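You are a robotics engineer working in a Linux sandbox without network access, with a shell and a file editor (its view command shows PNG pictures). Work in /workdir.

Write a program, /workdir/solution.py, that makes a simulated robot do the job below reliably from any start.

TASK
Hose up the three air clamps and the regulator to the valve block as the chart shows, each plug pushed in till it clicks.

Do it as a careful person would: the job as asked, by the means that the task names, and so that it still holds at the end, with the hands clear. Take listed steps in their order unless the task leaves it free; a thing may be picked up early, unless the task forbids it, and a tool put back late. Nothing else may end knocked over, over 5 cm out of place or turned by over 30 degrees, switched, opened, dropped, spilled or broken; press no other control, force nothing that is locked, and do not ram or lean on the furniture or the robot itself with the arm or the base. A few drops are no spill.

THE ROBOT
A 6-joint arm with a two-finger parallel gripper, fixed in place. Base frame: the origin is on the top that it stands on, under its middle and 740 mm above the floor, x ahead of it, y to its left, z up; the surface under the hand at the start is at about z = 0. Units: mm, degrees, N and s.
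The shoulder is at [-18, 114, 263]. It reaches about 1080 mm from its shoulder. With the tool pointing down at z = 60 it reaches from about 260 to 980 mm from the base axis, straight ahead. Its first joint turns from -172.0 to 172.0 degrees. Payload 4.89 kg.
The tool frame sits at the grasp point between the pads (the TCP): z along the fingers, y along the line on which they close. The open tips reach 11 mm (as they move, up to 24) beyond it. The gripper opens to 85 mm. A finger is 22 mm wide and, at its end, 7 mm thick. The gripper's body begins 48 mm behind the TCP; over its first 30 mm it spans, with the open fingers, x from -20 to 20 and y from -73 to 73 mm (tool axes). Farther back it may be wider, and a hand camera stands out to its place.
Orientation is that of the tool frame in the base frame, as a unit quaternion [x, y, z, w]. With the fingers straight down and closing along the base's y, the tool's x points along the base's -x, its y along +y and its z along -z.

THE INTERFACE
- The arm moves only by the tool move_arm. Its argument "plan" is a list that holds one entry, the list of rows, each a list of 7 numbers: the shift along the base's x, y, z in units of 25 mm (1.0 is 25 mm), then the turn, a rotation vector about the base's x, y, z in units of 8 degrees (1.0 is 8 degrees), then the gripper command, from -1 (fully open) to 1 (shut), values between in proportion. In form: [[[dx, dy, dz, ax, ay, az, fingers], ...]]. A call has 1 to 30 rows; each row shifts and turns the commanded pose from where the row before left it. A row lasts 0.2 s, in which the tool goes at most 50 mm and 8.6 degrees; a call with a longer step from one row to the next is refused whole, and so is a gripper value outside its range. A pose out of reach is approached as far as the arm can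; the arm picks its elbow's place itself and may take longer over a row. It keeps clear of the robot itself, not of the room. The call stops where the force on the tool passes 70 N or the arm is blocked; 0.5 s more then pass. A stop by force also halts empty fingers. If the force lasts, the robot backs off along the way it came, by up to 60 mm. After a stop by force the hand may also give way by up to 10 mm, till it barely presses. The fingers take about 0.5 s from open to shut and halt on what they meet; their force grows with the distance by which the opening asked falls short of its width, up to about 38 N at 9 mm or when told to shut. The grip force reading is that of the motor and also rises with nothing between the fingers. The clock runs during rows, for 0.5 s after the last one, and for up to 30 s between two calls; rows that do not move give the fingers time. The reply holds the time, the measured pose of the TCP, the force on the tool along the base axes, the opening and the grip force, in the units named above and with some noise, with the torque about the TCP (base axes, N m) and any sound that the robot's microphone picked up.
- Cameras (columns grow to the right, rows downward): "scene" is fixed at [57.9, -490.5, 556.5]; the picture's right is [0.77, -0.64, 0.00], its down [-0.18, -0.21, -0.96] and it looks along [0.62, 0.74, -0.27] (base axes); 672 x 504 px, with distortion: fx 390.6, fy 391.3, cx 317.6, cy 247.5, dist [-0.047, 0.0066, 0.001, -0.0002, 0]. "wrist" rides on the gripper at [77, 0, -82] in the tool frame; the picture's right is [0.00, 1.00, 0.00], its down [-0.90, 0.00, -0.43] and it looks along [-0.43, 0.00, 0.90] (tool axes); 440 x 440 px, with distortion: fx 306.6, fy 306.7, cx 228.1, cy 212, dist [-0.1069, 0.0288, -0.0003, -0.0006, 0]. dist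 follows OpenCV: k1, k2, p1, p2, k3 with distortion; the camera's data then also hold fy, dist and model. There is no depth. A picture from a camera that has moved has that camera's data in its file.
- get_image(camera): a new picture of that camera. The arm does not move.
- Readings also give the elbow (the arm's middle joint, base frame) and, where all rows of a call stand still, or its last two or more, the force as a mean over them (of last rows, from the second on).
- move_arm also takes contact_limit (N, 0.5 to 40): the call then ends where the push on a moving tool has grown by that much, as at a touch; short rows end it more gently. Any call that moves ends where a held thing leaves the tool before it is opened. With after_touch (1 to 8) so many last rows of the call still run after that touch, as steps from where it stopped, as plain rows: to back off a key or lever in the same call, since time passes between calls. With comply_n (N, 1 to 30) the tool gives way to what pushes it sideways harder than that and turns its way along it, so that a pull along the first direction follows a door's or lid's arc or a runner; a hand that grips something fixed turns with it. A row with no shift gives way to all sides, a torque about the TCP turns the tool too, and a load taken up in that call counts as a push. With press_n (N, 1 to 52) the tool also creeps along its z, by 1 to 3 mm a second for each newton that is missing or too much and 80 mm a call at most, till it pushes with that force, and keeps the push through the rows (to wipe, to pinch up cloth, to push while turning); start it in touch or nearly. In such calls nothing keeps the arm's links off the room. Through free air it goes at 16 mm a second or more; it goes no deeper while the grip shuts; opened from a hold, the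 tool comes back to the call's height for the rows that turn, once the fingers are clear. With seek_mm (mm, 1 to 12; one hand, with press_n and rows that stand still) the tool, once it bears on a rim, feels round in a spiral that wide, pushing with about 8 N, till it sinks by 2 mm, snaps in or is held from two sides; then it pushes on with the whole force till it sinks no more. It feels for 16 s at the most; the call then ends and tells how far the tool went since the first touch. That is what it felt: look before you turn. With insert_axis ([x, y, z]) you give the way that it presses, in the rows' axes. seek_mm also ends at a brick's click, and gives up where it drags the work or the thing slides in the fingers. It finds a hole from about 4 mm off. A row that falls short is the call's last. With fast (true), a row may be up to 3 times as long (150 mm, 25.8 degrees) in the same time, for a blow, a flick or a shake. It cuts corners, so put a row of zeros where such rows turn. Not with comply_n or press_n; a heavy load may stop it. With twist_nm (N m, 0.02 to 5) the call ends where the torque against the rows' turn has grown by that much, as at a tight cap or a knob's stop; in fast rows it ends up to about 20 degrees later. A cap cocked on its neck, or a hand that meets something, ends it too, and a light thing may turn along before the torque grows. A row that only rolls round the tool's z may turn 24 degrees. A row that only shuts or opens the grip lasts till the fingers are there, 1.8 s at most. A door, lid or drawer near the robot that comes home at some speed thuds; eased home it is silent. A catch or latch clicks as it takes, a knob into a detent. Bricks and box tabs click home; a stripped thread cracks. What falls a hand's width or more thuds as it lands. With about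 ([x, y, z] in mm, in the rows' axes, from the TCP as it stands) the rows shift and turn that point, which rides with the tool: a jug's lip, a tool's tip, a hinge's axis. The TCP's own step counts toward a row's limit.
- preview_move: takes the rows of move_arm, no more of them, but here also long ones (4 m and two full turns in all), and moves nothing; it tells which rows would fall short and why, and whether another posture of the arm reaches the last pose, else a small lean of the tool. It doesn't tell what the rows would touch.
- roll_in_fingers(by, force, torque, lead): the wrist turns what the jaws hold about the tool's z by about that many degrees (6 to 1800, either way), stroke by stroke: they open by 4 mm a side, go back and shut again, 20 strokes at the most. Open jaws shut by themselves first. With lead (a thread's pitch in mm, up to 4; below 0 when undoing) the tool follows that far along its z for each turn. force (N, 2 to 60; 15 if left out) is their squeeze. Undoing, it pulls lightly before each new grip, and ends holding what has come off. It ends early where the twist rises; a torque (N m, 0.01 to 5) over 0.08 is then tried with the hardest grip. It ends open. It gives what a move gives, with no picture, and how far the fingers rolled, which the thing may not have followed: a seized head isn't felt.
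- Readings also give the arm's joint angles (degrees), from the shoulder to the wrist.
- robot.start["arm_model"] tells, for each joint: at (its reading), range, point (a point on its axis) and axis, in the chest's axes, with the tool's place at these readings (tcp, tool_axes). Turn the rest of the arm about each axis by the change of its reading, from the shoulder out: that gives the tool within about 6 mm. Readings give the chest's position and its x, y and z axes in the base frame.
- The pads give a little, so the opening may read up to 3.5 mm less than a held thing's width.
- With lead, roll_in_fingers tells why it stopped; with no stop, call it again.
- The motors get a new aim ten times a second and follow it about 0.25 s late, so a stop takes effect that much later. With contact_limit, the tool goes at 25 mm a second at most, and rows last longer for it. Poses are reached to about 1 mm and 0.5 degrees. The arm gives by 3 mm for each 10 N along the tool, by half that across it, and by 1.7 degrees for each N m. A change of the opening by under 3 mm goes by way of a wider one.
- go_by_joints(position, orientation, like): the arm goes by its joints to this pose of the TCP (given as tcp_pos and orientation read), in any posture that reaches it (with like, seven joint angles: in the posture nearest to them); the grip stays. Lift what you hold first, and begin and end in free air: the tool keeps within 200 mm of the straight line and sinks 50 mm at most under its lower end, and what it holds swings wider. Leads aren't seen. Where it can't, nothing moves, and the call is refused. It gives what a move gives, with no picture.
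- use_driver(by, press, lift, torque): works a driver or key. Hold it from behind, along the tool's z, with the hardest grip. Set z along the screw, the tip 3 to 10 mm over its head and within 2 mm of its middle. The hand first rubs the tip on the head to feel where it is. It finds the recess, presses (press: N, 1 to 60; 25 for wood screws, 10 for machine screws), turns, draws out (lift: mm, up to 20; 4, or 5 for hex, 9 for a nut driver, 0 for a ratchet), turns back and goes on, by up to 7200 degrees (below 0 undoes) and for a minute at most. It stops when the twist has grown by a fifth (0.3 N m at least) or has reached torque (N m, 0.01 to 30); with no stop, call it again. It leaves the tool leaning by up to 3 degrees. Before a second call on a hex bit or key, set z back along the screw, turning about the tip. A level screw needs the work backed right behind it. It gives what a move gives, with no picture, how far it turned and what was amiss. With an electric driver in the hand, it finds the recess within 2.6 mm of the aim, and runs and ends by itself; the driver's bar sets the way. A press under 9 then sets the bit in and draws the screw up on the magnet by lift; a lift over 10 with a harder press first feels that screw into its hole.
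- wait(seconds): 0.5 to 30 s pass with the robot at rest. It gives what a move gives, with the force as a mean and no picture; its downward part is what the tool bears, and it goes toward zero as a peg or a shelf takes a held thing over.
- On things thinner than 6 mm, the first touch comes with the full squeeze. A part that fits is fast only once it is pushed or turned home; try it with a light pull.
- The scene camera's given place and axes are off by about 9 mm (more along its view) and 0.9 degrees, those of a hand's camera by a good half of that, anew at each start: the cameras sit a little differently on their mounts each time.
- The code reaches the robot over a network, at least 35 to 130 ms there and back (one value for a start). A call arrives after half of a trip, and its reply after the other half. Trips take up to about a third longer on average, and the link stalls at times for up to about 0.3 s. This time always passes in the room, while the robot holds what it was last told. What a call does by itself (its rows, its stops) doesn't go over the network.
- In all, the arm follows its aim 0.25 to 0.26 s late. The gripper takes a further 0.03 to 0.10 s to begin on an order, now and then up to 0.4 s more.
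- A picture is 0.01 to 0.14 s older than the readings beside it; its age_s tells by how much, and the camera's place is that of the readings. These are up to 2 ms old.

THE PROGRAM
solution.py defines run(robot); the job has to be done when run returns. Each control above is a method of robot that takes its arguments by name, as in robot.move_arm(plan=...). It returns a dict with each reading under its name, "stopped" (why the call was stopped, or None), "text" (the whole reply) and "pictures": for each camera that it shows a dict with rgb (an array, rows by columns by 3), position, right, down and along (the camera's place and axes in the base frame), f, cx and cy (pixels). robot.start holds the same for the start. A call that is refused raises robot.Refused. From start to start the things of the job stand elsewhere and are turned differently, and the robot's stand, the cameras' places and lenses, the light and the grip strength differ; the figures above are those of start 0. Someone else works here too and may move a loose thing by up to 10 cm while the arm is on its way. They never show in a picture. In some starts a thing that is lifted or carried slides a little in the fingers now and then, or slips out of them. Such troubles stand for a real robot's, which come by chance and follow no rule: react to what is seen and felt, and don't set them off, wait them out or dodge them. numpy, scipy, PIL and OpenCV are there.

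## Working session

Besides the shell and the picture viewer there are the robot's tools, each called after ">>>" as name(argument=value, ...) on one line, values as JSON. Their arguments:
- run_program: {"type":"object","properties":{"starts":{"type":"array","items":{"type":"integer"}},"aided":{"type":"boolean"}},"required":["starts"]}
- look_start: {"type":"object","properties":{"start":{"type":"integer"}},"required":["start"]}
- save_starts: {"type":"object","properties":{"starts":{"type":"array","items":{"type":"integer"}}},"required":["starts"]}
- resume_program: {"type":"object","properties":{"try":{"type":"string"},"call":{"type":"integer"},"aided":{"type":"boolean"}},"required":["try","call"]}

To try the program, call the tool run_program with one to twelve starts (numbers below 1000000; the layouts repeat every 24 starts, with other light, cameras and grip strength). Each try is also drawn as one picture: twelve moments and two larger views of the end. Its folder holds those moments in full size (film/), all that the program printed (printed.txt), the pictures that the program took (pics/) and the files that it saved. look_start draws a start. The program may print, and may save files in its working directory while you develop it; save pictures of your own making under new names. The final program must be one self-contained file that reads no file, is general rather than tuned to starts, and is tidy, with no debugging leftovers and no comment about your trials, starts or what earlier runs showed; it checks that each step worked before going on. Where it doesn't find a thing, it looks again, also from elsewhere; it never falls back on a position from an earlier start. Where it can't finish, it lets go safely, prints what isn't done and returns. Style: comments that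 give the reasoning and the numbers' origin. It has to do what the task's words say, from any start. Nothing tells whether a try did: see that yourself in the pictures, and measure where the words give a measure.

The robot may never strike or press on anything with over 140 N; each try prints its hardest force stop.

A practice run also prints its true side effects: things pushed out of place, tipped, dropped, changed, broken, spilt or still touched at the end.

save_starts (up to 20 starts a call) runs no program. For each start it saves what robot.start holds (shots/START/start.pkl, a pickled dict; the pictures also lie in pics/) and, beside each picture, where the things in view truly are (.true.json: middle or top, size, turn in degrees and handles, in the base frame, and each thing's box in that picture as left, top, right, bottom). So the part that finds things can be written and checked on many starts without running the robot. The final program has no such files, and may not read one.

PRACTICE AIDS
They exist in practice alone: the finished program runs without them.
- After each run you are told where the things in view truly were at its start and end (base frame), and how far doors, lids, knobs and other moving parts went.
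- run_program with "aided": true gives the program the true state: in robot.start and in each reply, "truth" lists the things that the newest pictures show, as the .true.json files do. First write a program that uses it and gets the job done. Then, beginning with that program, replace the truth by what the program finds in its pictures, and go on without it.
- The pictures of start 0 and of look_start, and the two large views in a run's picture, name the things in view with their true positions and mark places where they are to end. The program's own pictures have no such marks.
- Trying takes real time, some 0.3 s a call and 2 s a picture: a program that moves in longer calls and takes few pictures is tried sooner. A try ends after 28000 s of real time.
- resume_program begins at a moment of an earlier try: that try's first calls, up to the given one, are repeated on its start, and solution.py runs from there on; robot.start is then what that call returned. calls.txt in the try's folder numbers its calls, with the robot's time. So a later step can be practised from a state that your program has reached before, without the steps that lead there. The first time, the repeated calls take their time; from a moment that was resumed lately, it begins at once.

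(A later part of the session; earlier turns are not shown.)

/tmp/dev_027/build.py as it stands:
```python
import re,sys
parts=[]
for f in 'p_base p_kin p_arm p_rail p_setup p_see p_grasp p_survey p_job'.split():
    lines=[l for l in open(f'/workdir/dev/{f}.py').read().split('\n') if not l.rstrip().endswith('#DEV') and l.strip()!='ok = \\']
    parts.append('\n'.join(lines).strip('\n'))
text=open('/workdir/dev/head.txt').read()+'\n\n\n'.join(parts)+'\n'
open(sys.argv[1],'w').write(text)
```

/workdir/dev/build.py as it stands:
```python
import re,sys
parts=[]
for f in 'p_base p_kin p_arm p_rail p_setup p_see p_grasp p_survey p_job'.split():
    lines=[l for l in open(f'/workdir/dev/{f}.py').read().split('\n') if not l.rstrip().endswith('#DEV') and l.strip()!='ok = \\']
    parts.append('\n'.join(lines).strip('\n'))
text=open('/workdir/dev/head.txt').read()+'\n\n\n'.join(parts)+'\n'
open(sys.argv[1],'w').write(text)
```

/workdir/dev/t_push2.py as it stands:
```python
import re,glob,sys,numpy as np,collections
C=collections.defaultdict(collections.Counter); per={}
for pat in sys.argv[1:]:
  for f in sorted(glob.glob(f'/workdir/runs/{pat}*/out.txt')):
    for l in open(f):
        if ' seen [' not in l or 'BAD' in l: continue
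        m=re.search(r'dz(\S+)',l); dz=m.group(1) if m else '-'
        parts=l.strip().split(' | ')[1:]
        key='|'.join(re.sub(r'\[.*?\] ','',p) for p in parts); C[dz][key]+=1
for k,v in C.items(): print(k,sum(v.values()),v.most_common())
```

View /workdir/dev/m1.png

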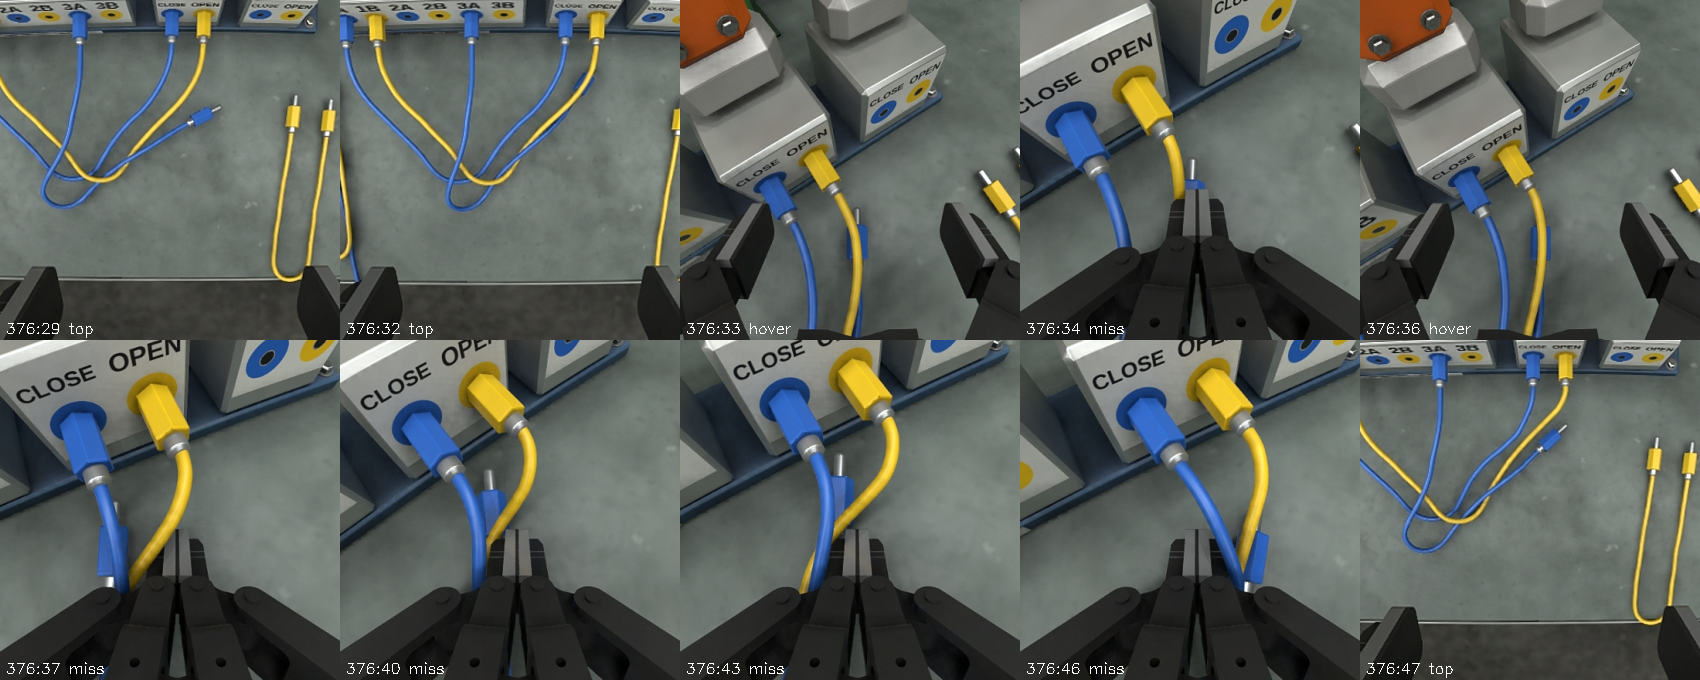

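>>> run_program(starts=[400,424,448,401,425,449,337,338,339,349,372,371])

```text
start 400: the program ran to its end; ended at 1299 s after 729 calls; force stops 0; side effects: none; picture: runs/036_start400/film.png
truly, at the start (base frame, mm): red air hose middle [380.0, 216.0, 4.0]; red hose plug middle [266.0, 156.0, 8.0], turned 107.0 degrees; red hose plug middle [252.0, 201.0, 8.0], turned 107.0 degrees; blue air hose middle [443.0, 374.0, 4.0]; blue hose plug middle [318.0, 341.0, 8.0], turned 94.0 degrees; blue hose plug middle [315.0, 384.0, 8.0], turned 97.0 degrees; yellow air hose middle [376.0, 404.0, 7.0]; yellow hose plug middle [255.0, 374.0, 10.0], turned -68.0 degrees; yellow hose plug middle [251.0, 406.0, 8.0], turned -96.0 degrees; blue air hose middle [357.0, 466.0, 6.0]; blue hose plug middle [234.0, 495.0, 8.0], turned 66.0 degrees; blue hose plug middle [243.0, 524.0, 8.0], turned 72.0 degrees; yellow air hose middle [381.0, 666.0, 8.0]; yellow hose plug middle [315.0, 561.0, 9.0], turned -27.0 degrees; yellow hose plug middle [278.0, 592.0, 8.0], turned -56.0 degrees; blue air hose middle [348.0, 682.0, 12.0]
truly, at the end (base frame, mm): red air hose middle [287.0, 300.0, 43.0]; red hose plug middle [167.0, 205.0, 50.0], turned 91.0 degrees; red hose plug middle [167.0, 392.0, 50.0], turned 90.0 degrees; blue air hose middle [283.0, 396.0, 43.0]; blue hose plug middle [167.0, 287.0, 50.0], turned 92.0 degrees; blue hose plug middle [167.0, 500.0, 50.0], turned 90.0 degrees; yellow air hose middle [282.0, 429.0, 38.0]; yellow hose plug middle [167.0, 536.0, 50.0], turned -91.0 degrees; yellow hose plug middle [167.0, 324.0, 50.0], turned -89.0 degrees; blue air hose middle [276.0, 553.0, 32.0]; blue hose plug middle [167.0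, 428.0, 50.0], turned 91.0 degrees; yellow air hose middle [275.0, 603.0, 36.0]; yellow hose plug middle [167.0, 465.0, 50.0], turned -88.0 degrees; blue air hose middle [277.0, 661.0, 38.0]; blue hose plug middle [167.0, 572.0, 50.0], turned -90.0 degrees; yellow air hose middle [284.0, 710.0, 40.0]
RESULT 14 1298.9 []

start 424: the program ran to its end; ended at 1265 s after 695 calls; force stops 0; side effects: none; picture: runs/036_start424/film.png
truly, at the start (base frame, mm): red air hose middle [380.0, 216.0, 4.0]; red hose plug middle [266.0, 156.0, 8.0], turned 107.0 degrees; red hose plug middle [252.0, 201.0, 8.0], turned 107.0 degrees; blue air hose middle [443.0, 374.0, 4.0]; blue hose plug middle [318.0, 341.0, 8.0], turned 94.0 degrees; blue hose plug middle [315.0, 384.0, 8.0], turned 97.0 degrees; yellow air hose middle [376.0, 404.0, 7.0]; yellow hose plug middle [255.0, 374.0, 10.0], turned -68.0 degrees; yellow hose plug middle [251.0, 406.0, 8.0], turned -96.0 degrees; blue air hose middle [357.0, 466.0, 6.0]; blue hose plug middle [234.0, 495.0, 8.0], turned 66.0 degrees; blue hose plug middle [243.0, 524.0, 8.0], turned 72.0 degrees; yellow air hose middle [381.0, 666.0, 8.0]; yellow hose plug middle [315.0, 561.0, 9.0], turned -27.0 degrees; yellow hose plug middle [278.0, 592.0, 8.0], turned -56.0 degrees; blue air hose middle [348.0, 682.0, 12.0]
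truly, at the end (base frame, mm): red air hose middle [287.0, 300.0, 43.0]; red hose plug middle [167.0, 205.0, 50.0], turned 90.0 degrees; red hose plug middle [167.0, 392.0, 50.0], turned 90.0 degrees; blue air hose middle [283.0, 396.0, 44.0]; blue hose plug middle [167.0, 287.0, 50.0], turned 91.0 degrees; blue hose plug middle [167.0, 500.0, 50.0], turned 90.0 degrees; yellow air hose middle [282.0, 429.0, 39.0]; yellow hose plug middle [167.0, 536.0, 50.0], turned -91.0 degrees; yellow hose plug middle [167.0, 323.0, 50.0], turned -89.0 degrees; blue air hose middle [274.0, 567.0, 31.0]; blue hose plug middle [168.0, 429.0, 50.0], turned 92.0 degrees; blue hose plug middle [167.0, 677.0, 50.0], turned 91.0 degrees; yellow air hose middle [274.0, 598.0, 37.0]; yellow hose plug middle [167.0, 713.0, 50.0], turned -90.0 degrees; yellow hose plug middle [167.0, 464.0, 50.0], turned -88.0 degrees; blue air hose middle [267.0, 640.0, 39.0]
RESULT 14 1264.9 []

start 448: the program ran to its end; ended at 1347 s after 758 calls; force stops 0; side effects: none; picture: runs/036_start448/film.png
truly, at the start (base frame, mm): red air hose middle [383.0, 216.0, 4.0]; red hose plug middle [268.0, 156.0, 8.0], turned 107.0 degrees; red hose plug middle [254.0, 201.0, 8.0], turned 107.0 degrees; blue air hose middle [445.0, 374.0, 4.0]; blue hose plug middle [320.0, 341.0, 8.0], turned 94.0 degrees; blue hose plug middle [317.0, 384.0, 8.0], turned 97.0 degrees; yellow air hose middle [378.0, 404.0, 7.0]; yellow hose plug middle [257.0, 374.0, 10.0], turned -68.0 degrees; yellow hose plug middle [254.0, 406.0, 8.0], turned -96.0 degrees; blue air hose middle [360.0, 466.0, 6.0]; blue hose plug middle [237.0, 495.0, 8.0], turned 66.0 degrees; blue hose plug middle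 [245.0, 524.0, 8.0], turned 72.0 degrees; yellow air hose middle [383.0, 666.0, 8.0]; yellow hose plug middle [317.0, 561.0, 9.0], turned -27.0 degrees; yellow hose plug middle [280.0, 592.0, 8.0], turned -56.0 degrees; blue air hose middle [350.0, 682.0, 12.0]
truly, at the end (base frame, mm): red air hose middle [289.0, 299.0, 43.0]; red hose plug middle [169.0, 205.0, 50.0], turned 90.0 degrees; red hose plug middle [169.0, 392.0, 50.0], turned 90.0 degrees; blue air hose middle [285.0, 395.0, 42.0]; blue hose plug middle [169.0, 287.0, 50.0], turned 91.0 degrees; blue hose plug middle [169.0, 500.0, 50.0], turned 90.0 degrees; yellow air hose middle [284.0, 429.0, 37.0]; yellow hose plug middle [169.0, 536.0, 50.0], turned -91.0 degrees; yellow hose plug middle [169.0, 323.0, 50.0], turned -89.0 degrees; blue air hose middle [278.0, 552.0, 33.0]; blue hose plug middle [169.0, 428.0, 50.0], turned 91.0 degrees; blue hose plug middle [169.0, 677.0, 50.0], turned 89.0 degrees; yellow air hose middle [277.0, 602.0, 36.0]; yellow hose plug middle [169.0, 713.0, 50.0], turned -89.0 degrees; yellow hose plug middle [169.0, 465.0, 50.0], turned -88.0 degrees; blue air hose middle [278.0, 661.0, 39.0]
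RESULT 14 1347.4 []

start 401: the program ran to its end; ended at 1725 s after 944 calls; force stops 1, the hardest at 70 N; side effects: none; picture: runs/036_start401/film.png
truly, at the start (base frame, mm): red air hose middle [215.0, -255.0, 4.0]; red hose plug middle [186.0, -129.0, 8.0], turned 2.0 degrees; red hose plug middle [233.0, -128.0, 8.0], turned 2.0 degrees; blue air hose middle [366.0, -330.0, 4.0]; blue hose plug middle [325.0, -208.0, 8.0], turned 8.0 degrees; blue hose plug middle [372.0, -202.0, 8.0], turned 8.0 degrees; yellow air hose middle [449.0, -282.0, 4.0]; yellow hose plug middle [441.0, -153.0, 8.0], turned -7.0 degrees; yellow hose plug middle [487.0, -158.0, 8.0], turned -7.0 degrees; blue air hose middle [576.0, -244.0, 4.0]; blue hose plug middle [554.0, -117.0, 8.0], turned 0.0 degrees; blue hose plug middle [601.0, -117.0, 8.0], turned 0.0 degrees; yellow air hose middle [752.0, -259.0, 19.0]; yellow hose plug middle [667.0, -166.0, 9.0], turned -122.0 degrees; yellow hose plug middle [690.0, -151.0, 8.0], turned -150.0 degrees; blue air hose middle [814.0, -297.0, 19.0]
truly, at the end (base frame, mm): red air hose middle [349.0, -188.0, 37.0]; red hose plug middle [255.0, -69.0, 50.0], turned 1.0 degrees; red hose plug middle [442.0, -69.0, 50.0], turned 0.0 degrees; blue air hose middle [446.0, -184.0, 33.0]; blue hose plug middle [337.0, -69.0, 50.0], turned 1.0 degrees; blue hose plug middle [550.0, -69.0, 50.0], turned 0.0 degrees; yellow air hose middle [481.0, -184.0, 32.0]; yellow hose plug middle [373.0, -69.0, 50.0], turned 1.0 degrees; yellow hose plug middle [586.0, -69.0, 50.0], turned -1.0 degrees; blue air hose middle [603.0, -178.0, 28.0]; blue hose plug middle [478.0, -69.0, 50.0], turned 1.0 degrees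; blue hose plug middle [727.0, -69.0, 50.0], turned -1.0 degrees; yellow air hose middle [648.0, -178.0, 29.0]; yellow hose plug middle [515.0, -69.0, 50.0], turned 2.0 degrees; yellow hose plug middle [763.0, -69.0, 50.0], turned 0.0 degrees; blue air hose middle [728.0, -178.0, 35.0]
RESULT 14 1724.6 []

start 425: the program ran to its end; ended at 1524 s after 852 calls; force stops 0; side effects: none; picture: runs/036_start425/film.png
truly, at the start (base frame, mm): red air hose middle [215.0, -255.0, 4.0]; red hose plug middle [186.0, -129.0, 8.0], turned 2.0 degrees; red hose plug middle [233.0, -128.0, 8.0], turned 2.0 degrees; blue air hose middle [366.0, -330.0, 4.0]; blue hose plug middle [325.0, -208.0, 8.0], turned 8.0 degrees; blue hose plug middle [372.0, -202.0, 8.0], turned 8.0 degrees; yellow air hose middle [449.0, -282.0, 4.0]; yellow hose plug middle [441.0, -153.0, 8.0], turned -7.0 degrees; yellow hose plug middle [487.0, -158.0, 8.0], turned -7.0 degrees; blue air hose middle [576.0, -244.0, 4.0]; blue hose plug middle [554.0, -117.0, 8.0], turned 0.0 degrees; blue hose plug middle [601.0, -117.0, 8.0], turned 0.0 degrees; yellow air hose middle [752.0, -259.0, 19.0]; yellow hose plug middle [667.0, -166.0, 9.0], turned -122.0 degrees; yellow hose plug middle [690.0, -151.0, 8.0], turned -150.0 degrees; blue air hose middle [814.0, -297.0, 19.0]
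truly, at the end (base frame, mm): red air hose middle [349.0, -188.0, 39.0]; red hose plug middle [255.0, -69.0, 50.0], turned 0.0 degrees; red hose plug middle [442.0, -69.0, 50.0], turned -1.0 degrees; blue air hose middle [445.0, -185.0, 37.0]; blue hose plug middle [337.0, -69.0, 50.0], turned 1.0 degrees; blue hose plug middle [550.0, -69.0, 50.0], turned 0.0 degrees; yellow air hose middle [479.0, -184.0, 34.0]; yellow hose plug middle [373.0, -69.0, 50.0], turned 1.0 degrees; yellow hose plug middle [586.0, -69.0, 50.0], turned 0.0 degrees; blue air hose middle [601.0, -178.0, 30.0]; blue hose plug middle [478.0, -69.0, 50.0], turned 1.0 degrees; blue hose plug middle [727.0, -69.0, 50.0], turned -1.0 degrees; yellow air hose middle [637.0, -164.0, 36.0]; yellow hose plug middle [763.0, -70.0, 50.0], turned 178.0 degrees; yellow hose plug middle [515.0, -69.0, 50.0], turned -179.0 degrees; blue air hose middle [729.0, -184.0, 36.0]
RESULT 14 1524.0 []

start 449: the program ran to its end; ended at 1732 s after 960 calls; force stops 0; side effects: none; picture: runs/036_start449/film.png
truly, at the start (base frame, mm): red air hose middle [215.0, -255.0, 4.0]; red hose plug middle [186.0, -129.0, 8.0], turned 2.0 degrees; red hose plug middle [233.0, -128.0, 8.0], turned 2.0 degrees; blue air hose middle [366.0, -330.0, 4.0]; blue hose plug middle [325.0, -208.0, 8.0], turned 8.0 degrees; blue hose plug middle [372.0, -202.0, 8.0], turned 8.0 degrees; yellow air hose middle [449.0, -282.0, 4.0]; yellow hose plug middle [441.0, -153.0, 8.0], turned -7.0 degrees; yellow hose plug middle [487.0, -158.0, 8.0], turned -7.0 degrees; blue air hose middle [576.0, -244.0, 4.0]; blue hose plug middle [554.0, -117.0, 8.0], turned 0.0 degrees; blue hose plug middle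 [601.0, -117.0, 8.0], turned 0.0 degrees; yellow air hose middle [752.0, -259.0, 19.0]; yellow hose plug middle [667.0, -166.0, 9.0], turned -122.0 degrees; yellow hose plug middle [690.0, -151.0, 8.0], turned -150.0 degrees; blue air hose middle [814.0, -297.0, 19.0]
truly, at the end (base frame, mm): red air hose middle [349.0, -189.0, 42.0]; red hose plug middle [255.0, -69.0, 50.0], turned 0.0 degrees; red hose plug middle [442.0, -69.0, 50.0], turned 0.0 degrees; blue air hose middle [445.0, -185.0, 40.0]; blue hose plug middle [337.0, -69.0, 50.0], turned 1.0 degrees; blue hose plug middle [550.0, -69.0, 50.0], turned 0.0 degrees; yellow air hose middle [480.0, -185.0, 37.0]; yellow hose plug middle [373.0, -69.0, 50.0], turned 1.0 degrees; yellow hose plug middle [586.0, -69.0, 50.0], turned 0.0 degrees; blue air hose middle [603.0, -178.0, 31.0]; blue hose plug middle [479.0, -69.0, 50.0], turned 2.0 degrees; blue hose plug middle [726.0, -69.0, 50.0], turned -1.0 degrees; yellow air hose middle [637.0, -179.0, 36.0]; yellow hose plug middle [763.0, -69.0, 50.0], turned 178.0 degrees; yellow hose plug middle [514.0, -69.0, 50.0], turned -179.0 degrees; blue air hose middle [726.0, -187.0, 39.0]
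RESULT 14 1732.0 []

start 337: the program ran to its end; ended at 1186 s after 675 calls; force stops 0; side effects: none; picture: runs/036_start337/film.png
truly, at the start (base frame, mm): red air hose middle [264.0, -391.0, 4.0]; red hose plug middle [226.0, -267.0, 8.0], turned 6.0 degrees; red hose plug middle [273.0, -262.0, 8.0], turned 6.0 degrees; blue air hose middle [408.0, -378.0, 6.0]; blue hose plug middle [340.0, -271.0, 8.0], turned 22.0 degrees; blue hose plug middle [363.0, -260.0, 8.0], turned 31.0 degrees; yellow air hose middle [450.0, -351.0, 6.0]; yellow hose plug middle [448.0, -223.0, 8.0], turned -9.0 degrees; yellow hose plug middle [491.0, -229.0, 8.0], turned -9.0 degrees; blue air hose middle [573.0, -294.0, 4.0]; blue hose plug middle [544.0, -168.0, 8.0], turned 2.0 degrees; blue hose plug middle [591.0, -166.0, 8.0], turned 2.0 degrees; yellow air hose middle [635.0, -332.0, 6.0]; yellow hose plug middle [634.0, -201.0, 8.0], turned -8.0 degrees; yellow hose plug middle [659.0, -210.0, 8.0], turned 2.0 degrees; blue air hose middle [702.0, -300.0, 6.0]
truly, at the end (base frame, mm): red air hose middle [349.0, -238.0, 40.0]; red hose plug middle [255.0, -119.0, 50.0], turned 0.0 degrees; red hose plug middle [442.0, -119.0, 50.0], turned 0.0 degrees; blue air hose middle [444.0, -235.0, 38.0]; blue hose plug middle [337.0, -119.0, 50.0], turned 2.0 degrees; blue hose plug middle [550.0, -119.0, 50.0], turned -1.0 degrees; yellow air hose middle [479.0, -234.0, 36.0]; yellow hose plug middle [373.0, -119.0, 50.0], turned 1.0 degrees; yellow hose plug middle [586.0, -119.0, 50.0], turned -1.0 degrees; blue air hose middle [602.0, -227.0, 30.0]; blue hose plug middle [478.0, -119.0, 50.0], turned 1.0 degrees; blue hose plug middle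 [727.0, -119.0, 50.0], turned -1.0 degrees; yellow air hose middle [634.0, -224.0, 27.0]; yellow hose plug middle [514.0, -119.0, 50.0], turned 1.0 degrees; yellow hose plug middle [763.0, -119.0, 50.0], turned -1.0 degrees; blue air hose middle [724.0, -234.0, 27.0]
RESULT 14 1186.3 []

start 338: the program ran to its end; ended at 1309 s after 756 calls; force stops 0; side effects: none; picture: runs/036_start338/film.png
truly, at the start (base frame, mm): red air hose middle [234.0, -376.0, 10.0]; red hose plug middle [266.0, -254.0, 8.0], turned 168.0 degrees; red hose plug middle [316.0, -282.0, 8.0], turned 136.0 degrees; blue air hose middle [306.0, -338.0, 4.0]; blue hose plug middle [324.0, -210.0, 8.0], turned -20.0 degrees; blue hose plug middle [370.0, -225.0, 8.0], turned -18.0 degrees; yellow air hose middle [492.0, -368.0, 4.0]; yellow hose plug middle [446.0, -247.0, 8.0], turned 10.0 degrees; yellow hose plug middle [493.0, -239.0, 8.0], turned 10.0 degrees; blue air hose middle [579.0, -324.0, 4.0]; blue hose plug middle [548.0, -200.0, 8.0], turned 4.0 degrees; blue hose plug middle [595.0, -196.0, 8.0], turned 3.0 degrees; yellow air hose middle [654.0, -357.0, 4.0]; yellow hose plug middle [636.0, -228.0, 8.0], turned -3.0 degrees; yellow hose plug middle [684.0, -233.0, 8.0], turned -2.0 degrees; blue air hose middle [838.0, -344.0, 4.0]
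truly, at the end (base frame, mm): red air hose middle [348.0, -238.0, 44.0]; red hose plug middle [442.0, -119.0, 50.0], turned 180.0 degrees; red hose plug middle [255.0, -119.0, 50.0], turned -180.0 degrees; blue air hose middle [445.0, -234.0, 36.0]; blue hose plug middle [337.0, -119.0, 50.0], turned 1.0 degrees; blue hose plug middle [550.0, -119.0, 50.0], turned -1.0 degrees; yellow air hose middle [480.0, -234.0, 35.0]; yellow hose plug middle [373.0, -119.0, 50.0], turned 1.0 degrees; yellow hose plug middle [586.0, -119.0, 50.0], turned -1.0 degrees; blue air hose middle [603.0, -227.0, 30.0]; blue hose plug middle [478.0, -119.0, 50.0], turned 1.0 degrees; blue hose plug middle [727.0, -119.0, 50.0], turned -1.0 degrees; yellow air hose middle [637.0, -228.0, 32.0]; yellow hose plug middle [514.0, -119.0, 50.0], turned 1.0 degrees; yellow hose plug middle [763.0, -119.0, 50.0], turned -1.0 degrees; blue air hose middle [724.0, -235.0, 33.0]
RESULT 14 1309.2 []

start 339: the program ran to its end; ended at 1349 s after 742 calls; force stops 0; side effects: none; picture: runs/036_start339/film.png
truly, at the start (base frame, mm): red air hose middle [385.0, 217.0, 4.0]; red hose plug middle [258.0, 191.0, 8.0], turned 91.0 degrees; red hose plug middle [258.0, 238.0, 8.0], turned 91.0 degrees; blue air hose middle [393.0, 390.0, 20.0]; blue hose plug middle [289.0, 316.0, 9.0], turned 107.0 degrees; blue hose plug middle [275.0, 344.0, 8.0], turned 116.0 degrees; yellow air hose middle [400.0, 426.0, 12.0]; yellow hose plug middle [275.0, 434.0, 9.0], turned -87.0 degrees; yellow hose plug middle [279.0, 457.0, 10.0], turned -111.0 degrees; blue air hose middle [388.0, 542.0, 4.0]; blue hose plug middle [267.0, 499.0, 8.0], turned 99.0 degrees; blue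 hose plug middle [259.0, 545.0, 8.0], turned 99.0 degrees; yellow air hose middle [453.0, 672.0, 8.0]; yellow hose plug middle [333.0, 623.0, 8.0], turned 103.0 degrees; yellow hose plug middle [328.0, 656.0, 8.0], turned 108.0 degrees; blue air hose middle [436.0, 683.0, 7.0]
truly, at the end (base frame, mm): red air hose middle [338.0, 349.0, 41.0]; red hose plug middle [219.0, 255.0, 50.0], turned 90.0 degrees; red hose plug middle [219.0, 442.0, 50.0], turned 90.0 degrees; blue air hose middle [335.0, 441.0, 36.0]; blue hose plug middle [219.0, 337.0, 50.0], turned 90.0 degrees; blue hose plug middle [219.0, 550.0, 50.0], turned 89.0 degrees; yellow air hose middle [334.0, 479.0, 36.0]; yellow hose plug middle [219.0, 585.0, 50.0], turned -91.0 degrees; yellow hose plug middle [219.0, 373.0, 50.0], turned -89.0 degrees; blue air hose middle [329.0, 602.0, 34.0]; blue hose plug middle [219.0, 478.0, 50.0], turned 91.0 degrees; blue hose plug middle [220.0, 726.0, 50.0], turned 89.0 degrees; yellow air hose middle [328.0, 639.0, 32.0]; yellow hose plug middle [219.0, 514.0, 50.0], turned 91.0 degrees; yellow hose plug middle [219.0, 762.0, 50.0], turned 89.0 degrees; blue air hose middle [336.0, 724.0, 43.0]
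RESULT 14 1349.2 []

start 349: the program ran to its end; ended at 1252 s after 715 calls; force stops 0; side effects: none; picture: runs/036_start349/film.png
truly, at the start (base frame, mm): red air hose middle [163.0, -276.0, 4.0]; red hose plug middle [223.0, -162.0, 8.0], turned -39.0 degrees; red hose plug middle [260.0, -191.0, 8.0], turned -39.0 degrees; blue air hose middle [283.0, -304.0, 6.0]; blue hose plug middle [286.0, -179.0, 9.0], turned -177.0 degrees; blue hose plug middle [327.0, -188.0, 8.0], turned 155.0 degrees; yellow air hose middle [416.0, -349.0, 4.0]; yellow hose plug middle [403.0, -220.0, 8.0], turned -5.0 degrees; yellow hose plug middle [456.0, -225.0, 8.0], turned -8.0 degrees; blue air hose middle [548.0, -334.0, 4.0]; blue hose plug middle [537.0, -205.0, 8.0], turned -5.0 degrees; blue hose plug middle [583.0, -209.0, 8.0], turned -5.0 degrees; yellow air hose middle [664.0, -361.0, 4.0]; yellow hose plug middle [631.0, -236.0, 8.0], turned 4.0 degrees; yellow hose plug middle [678.0, -232.0, 8.0], turned 4.0 degrees; blue air hose middle [756.0, -395.0, 4.0]
truly, at the end (base frame, mm): red air hose middle [349.0, -238.0, 40.0]; red hose plug middle [255.0, -119.0, 50.0], turned 1.0 degrees; red hose plug middle [442.0, -119.0, 50.0], turned 0.0 degrees; blue air hose middle [455.0, -232.0, 37.0]; blue hose plug middle [550.0, -119.0, 50.0], turned 180.0 degrees; blue hose plug middle [337.0, -119.0, 50.0], turned -179.0 degrees; yellow air hose middle [471.0, -234.0, 37.0]; yellow hose plug middle [373.0, -119.0, 50.0], turned 0.0 degrees; yellow hose plug middle [586.0, -119.0, 50.0], turned -1.0 degrees; blue air hose middle [603.0, -228.0, 32.0]; blue hose plug middle [478.0, -119.0, 50.0], turned 1.0 degrees; blue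 hose plug middle [727.0, -119.0, 50.0], turned -1.0 degrees; yellow air hose middle [638.0, -228.0, 33.0]; yellow hose plug middle [514.0, -119.0, 50.0], turned 1.0 degrees; yellow hose plug middle [763.0, -119.0, 50.0], turned -1.0 degrees; blue air hose middle [725.0, -236.0, 35.0]
RESULT 14 1252.3 []

start 372: the program ran to its end; ended at 1431 s after 734 calls; force stops 0; side effects: none; picture: runs/036_start372/film.png
truly, at the start (base frame, mm): red air hose middle [367.0, 104.0, 4.0]; red hose plug middle [241.0, 131.0, 8.0], turned 67.0 degrees; red hose plug middle [259.0, 175.0, 8.0], turned 67.0 degrees; blue air hose middle [380.0, 286.0, 6.0]; blue hose plug middle [261.0, 241.0, 9.0], turned -64.0 degrees; blue hose plug middle [257.0, 281.0, 8.0], turned -94.0 degrees; yellow air hose middle [363.0, 351.0, 6.0]; yellow hose plug middle [237.0, 343.0, 8.0], turned 83.0 degrees; yellow hose plug middle [237.0, 385.0, 8.0], turned 84.0 degrees; blue air hose middle [335.0, 444.0, 4.0]; blue hose plug middle [214.0, 489.0, 8.0], turned 59.0 degrees; blue hose plug middle [238.0, 530.0, 8.0], turned 59.0 degrees; yellow air hose middle [357.0, 690.0, 13.0]; yellow hose plug middle [275.0, 597.0, 9.0], turned -35.0 degrees; yellow hose plug middle [250.0, 625.0, 9.0], turned -62.0 degrees; blue air hose middle [348.0, 630.0, 8.0]
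truly, at the end (base frame, mm): red air hose middle [286.0, 299.0, 42.0]; red hose plug middle [167.0, 206.0, 50.0], turned 90.0 degrees; red hose plug middle [167.0, 392.0, 50.0], turned 90.0 degrees; blue air hose middle [282.0, 393.0, 41.0]; blue hose plug middle [167.0, 500.0, 50.0], turned -91.0 degrees; blue hose plug middle [167.0, 288.0, 50.0], turned -89.0 degrees; yellow air hose middle [282.0, 430.0, 37.0]; yellow hose plug middle [167.0, 324.0, 50.0], turned 91.0 degrees; yellow hose plug middle [167.0, 536.0, 50.0], turned 89.0 degrees; blue air hose middle [273.0, 549.0, 31.0]; blue hose plug middle [167.0, 429.0, 50.0], turned 91.0 degrees; blue hose plug middle [167.0, 677.0, 50.0], turned 90.0 degrees; yellow air hose middle [258.0, 590.0, 38.0]; yellow hose plug middle [167.0, 714.0, 50.0], turned -89.0 degrees; yellow hose plug middle [167.0, 465.0, 50.0], turned -89.0 degrees; blue air hose middle [252.0, 643.0, 38.0]
RESULT 14 1431.0 []

start 371: the program ran to its end; ended at 1650 s after 907 calls; force stops 0; side effects: none; picture: runs/036_start371/film.png
truly, at the start (base frame, mm): red air hose middle [281.0, -301.0, 9.0]; red hose plug middle [169.0, -236.0, 8.0], turned 50.0 degrees; red hose plug middle [192.0, -211.0, 8.0], turned 54.0 degrees; blue air hose middle [307.0, -291.0, 6.0]; blue hose plug middle [264.0, -175.0, 9.0], turned -153.0 degrees; blue hose plug middle [292.0, -165.0, 8.0], turned -178.0 degrees; yellow air hose middle [442.0, -292.0, 4.0]; yellow hose plug middle [411.0, -167.0, 8.0], turned 4.0 degrees; yellow hose plug middle [458.0, -164.0, 8.0], turned 3.0 degrees; blue air hose middle [529.0, -277.0, 4.0]; blue hose plug middle [546.0, -148.0, 8.0], turned -18.0 degrees; blue hose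 plug middle [590.0, -164.0, 8.0], turned -18.0 degrees; yellow air hose middle [646.0, -268.0, 4.0]; yellow hose plug middle [645.0, -139.0, 8.0], turned -10.0 degrees; yellow hose plug middle [692.0, -147.0, 8.0], turned -10.0 degrees; blue air hose middle [826.0, -269.0, 14.0]
truly, at the end (base frame, mm): red air hose middle [349.0, -188.0, 39.0]; red hose plug middle [255.0, -69.0, 50.0], turned 1.0 degrees; red hose plug middle [442.0, -69.0, 50.0], turned 0.0 degrees; blue air hose middle [443.0, -184.0, 38.0]; blue hose plug middle [550.0, -69.0, 50.0], turned 179.0 degrees; blue hose plug middle [337.0, -69.0, 50.0], turned -179.0 degrees; yellow air hose middle [481.0, -184.0, 34.0]; yellow hose plug middle [373.0, -69.0, 50.0], turned 1.0 degrees; yellow hose plug middle [586.0, -69.0, 50.0], turned -1.0 degrees; blue air hose middle [602.0, -178.0, 33.0]; blue hose plug middle [478.0, -69.0, 50.0], turned 1.0 degrees; blue hose plug middle [727.0, -69.0, 50.0], turned -1.0 degrees; yellow air hose middle [638.0, -179.0, 34.0]; yellow hose plug middle [514.0, -69.0, 50.0], turned 1.0 degrees; yellow hose plug middle [763.0, -69.0, 50.0], turned -1.0 degrees; blue air hose middle [731.0, -187.0, 36.0]
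RESULT 14 1649.6 []
```

```bash
cd /workdir/dev; python3 build.py bak/solution_036.py; for f in p_*.py; do cp $f bak/${f%.py}_036.py; done; grep -n -B7 -A5 "STOP [^N]" ../runs/036_start401/out.txt | cut -c1-330; grep -n -i "70 N\|force stop\|stopped" ../runs/036_start401/calls.txt | head -5; python3 t_push2.py 036; cat p_setup.py
```

```text
72-  stopped [ 212. -174.   26.] [-3.  3.  1.]
73-  stopped [ 205. -172.   12.] [-2.  4.  2.]
74-#34 c385 t666 survey 218
75-  hose [b(204,-161,3|0.74)] 2
76-#35 c391 t673 survey 165
77-  hose [b(204,-162,3|0.72)] 2
78-  options [body a-1 l35 y0 r0 o24 e[-32.   2.] x[-36.   6.] c37.8] [tube a-56 l10 y-1 r0.0 o26 e[0. 0.] c11.8]
79:STOP stopped in row 1: the force on the tool passed its limit at 70 N (the readings are from after the stop); the commanded pose is now the measured one False [ 650.  -275.8   28.1] [ 646. -275.   26.] [-39.9, 43.8, 0.0, 94.3, 132.0, 82.1, 47.9]
80-  pick b(204,-162,3|0.72) [tube a-56 l10 y-1 r0.0 o26 e[0. 0.] c11.8] h2.7 f1 w5.1  move
81-  lay [420. -82.] -21 3.4
82-#37 c418 t731 survey 271
83-  hose [b(284,-79,20|0.84), b(424,-70,-15|0.85)] 2
84-  legs 5.0 7.0
- 169 [('False on True', 80), ('False|True', 59), ('False|False on False home True', 13), ('False|False on True', 9), ('False on False home True', 6), ('False|False|False on False home True', 1), ('False|False|False', 1)]
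from p_rail import *  #DEV


def locate_rail(arm):
    """The rail's rough frame, from above the hoses; failing that, from all round the robot."""
    views = [View(picture) for picture in arm.robot.start["pictures"].values()]
    for sweep in (None, None, 45, 0, -45, 70):
        area = rough_hose_area(views)
        if sweep is None and area:
            # The hoses' middle comes out too far along the bench, since far pixels cover more of it.
            middle, along = area
            pose = camera_pose(middle - 130 * heading(along) + 480 * UP, along + 90)
        else:
            pose = camera_pose(560 * heading(sweep or 0) + 480 * UP, (sweep or 0) + 130)
        for _ in range(8):
            if arm.reaches(pose):
                arm.swing(pose)
                views.append(arm.look())
                rail = match_rail(views[-1])
                if rail:
                    return rail
                break
            pose = pose[0] * [0.95, 0.95, 1], pose[1]
    raise GiveUp("the ports were not found")


def within_reach(arm, rail, pose, pivot):
    """The pose, leant sideways about the pivot just as far as the arm needs to get there, or None."""
    for roll in (0, -10, -20, -30, -40, 10, 20, 30):
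        leant = turned(pose, pivot, roll * rail.n)
        if arm.reaches(leant):
            return leant
    return None


def calibrate(arm, rail):
    """Fit the rail and the camera's seat from near views at different headings and leans."""
    views = []
    for back in (0, 25):
        for u, n, z, yaw, lean in [(-130, -110, 85, 0, 50), (-20, -120, 85, -35, 55), (90, -170, 150, 0, 30),
                                   (130, -120, 85, 35, 50), (250, -120, 110, -30, 40), (340, -110, 90, -20, 50)]:
            place = rail.at(u, n - back, z + back)
            pose = within_reach(arm, rail, (place, hand(rail.yaw + yaw, lean)), place)
            if pose and arm.go(pose, rest=1):
                views.append(arm.look())
        fit = fit_rail_and_mount(views, rail)
        if fit:
            rail, arm.mount, error = fit
            arm.cal = views; print('cal', rail.values.round(2), arm.mount.round(2), round(error, 2))  #DEV
            return rail
    raise GiveUp("the ports could not be measured")


def look_down(arm, rail, u):
    """Three views of the ports and the bench's whole depth round `u`, the steepest first.

    They lie 140 mm apart, which shifts a hanging hose by more than its width against the bench.
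    Looking 8 degrees backwards puts nearly everything above the open fingers in the picture.
    """
    def pose(eye_u, n, height):
        eye, roll = rail.at(eye_u, n, height), np.degrees(np.arctan2(0.8 * (eye_u - u), height))
        return turned(camera_pose(eye, rail.yaw, CAMERA_LEAN - 8), eye, roll * rail.n)

    steepest = next((eye_u for eye_u in np.linspace(u, PORT_U.mean(), 12) if arm.reaches(pose(eye_u, -165, 440))), u)
    others = [pose(steepest + aside, n, height) for aside, n, height in
              [(-140, -180, 440), (140, -180, 440), (90, -130, 340), (-280, -165, 440), (280, -165, 440)]]
    views = []
    for each in [other for other in others if arm.reaches(other)][:2] + [pose(steepest, -165, 440)]:
        arm.go(each, opening=85, rest=2)
        views.insert(0, arm.look())
    if len(views) < 3 or np.linalg.norm(views[0].at - views[1].at) < 30:
        raise GiveUp("the arm does not get to where it can see the bench")
    return views
```

```bash
cd /workdir/dev; wc -l p_*.py head.txt; sed -n 385,420p ../runs/036_start401/calls.txt | cut -c1-260
```

```text
   118 p_arm.py
   145 p_base.py
   215 p_grasp.py
   776 p_job.py
    37 p_kin.py
   110 p_rail.py
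   240 p_see.py
    73 p_setup.py
   174 p_survey.py
     7 head.txt
  1895 total
385 666.2 s get_image
386 668.9 s move_arm
387 668.9 s get_image
388 671.1 s move_arm
389 671.2 s get_image
390 672.8 s move_arm
391 672.9 s get_image
392 676.1 s move_arm
393 676.2 s get_image
394 677.6 s move_arm
395 677.6 s get_image
396 679.0 s move_arm
397 679.1 s get_image
398 683.4 s move_arm
399 686.4 s move_arm
400 688.0 s move_arm
401 690.9 s move_arm
402 691.9 s move_arm
403 692.9 s move_arm
404 694.5 s move_arm
405 701.1 s move_arm
406 707.8 s move_arm
407 709.9 s move_arm
408 711.5 s move_arm
409 712.9 s move_arm
410 716.3 s move_arm
411 722.9 s move_arm
412 724.8 s move_arm
413 727.3 s move_arm
414 727.3 s get_image
415 729.3 s move_arm
416 729.4 s get_image
417 731.0 s move_arm
418 731.1 s get_image
419 734.4 s move_arm
420 734.4 s get_image
```

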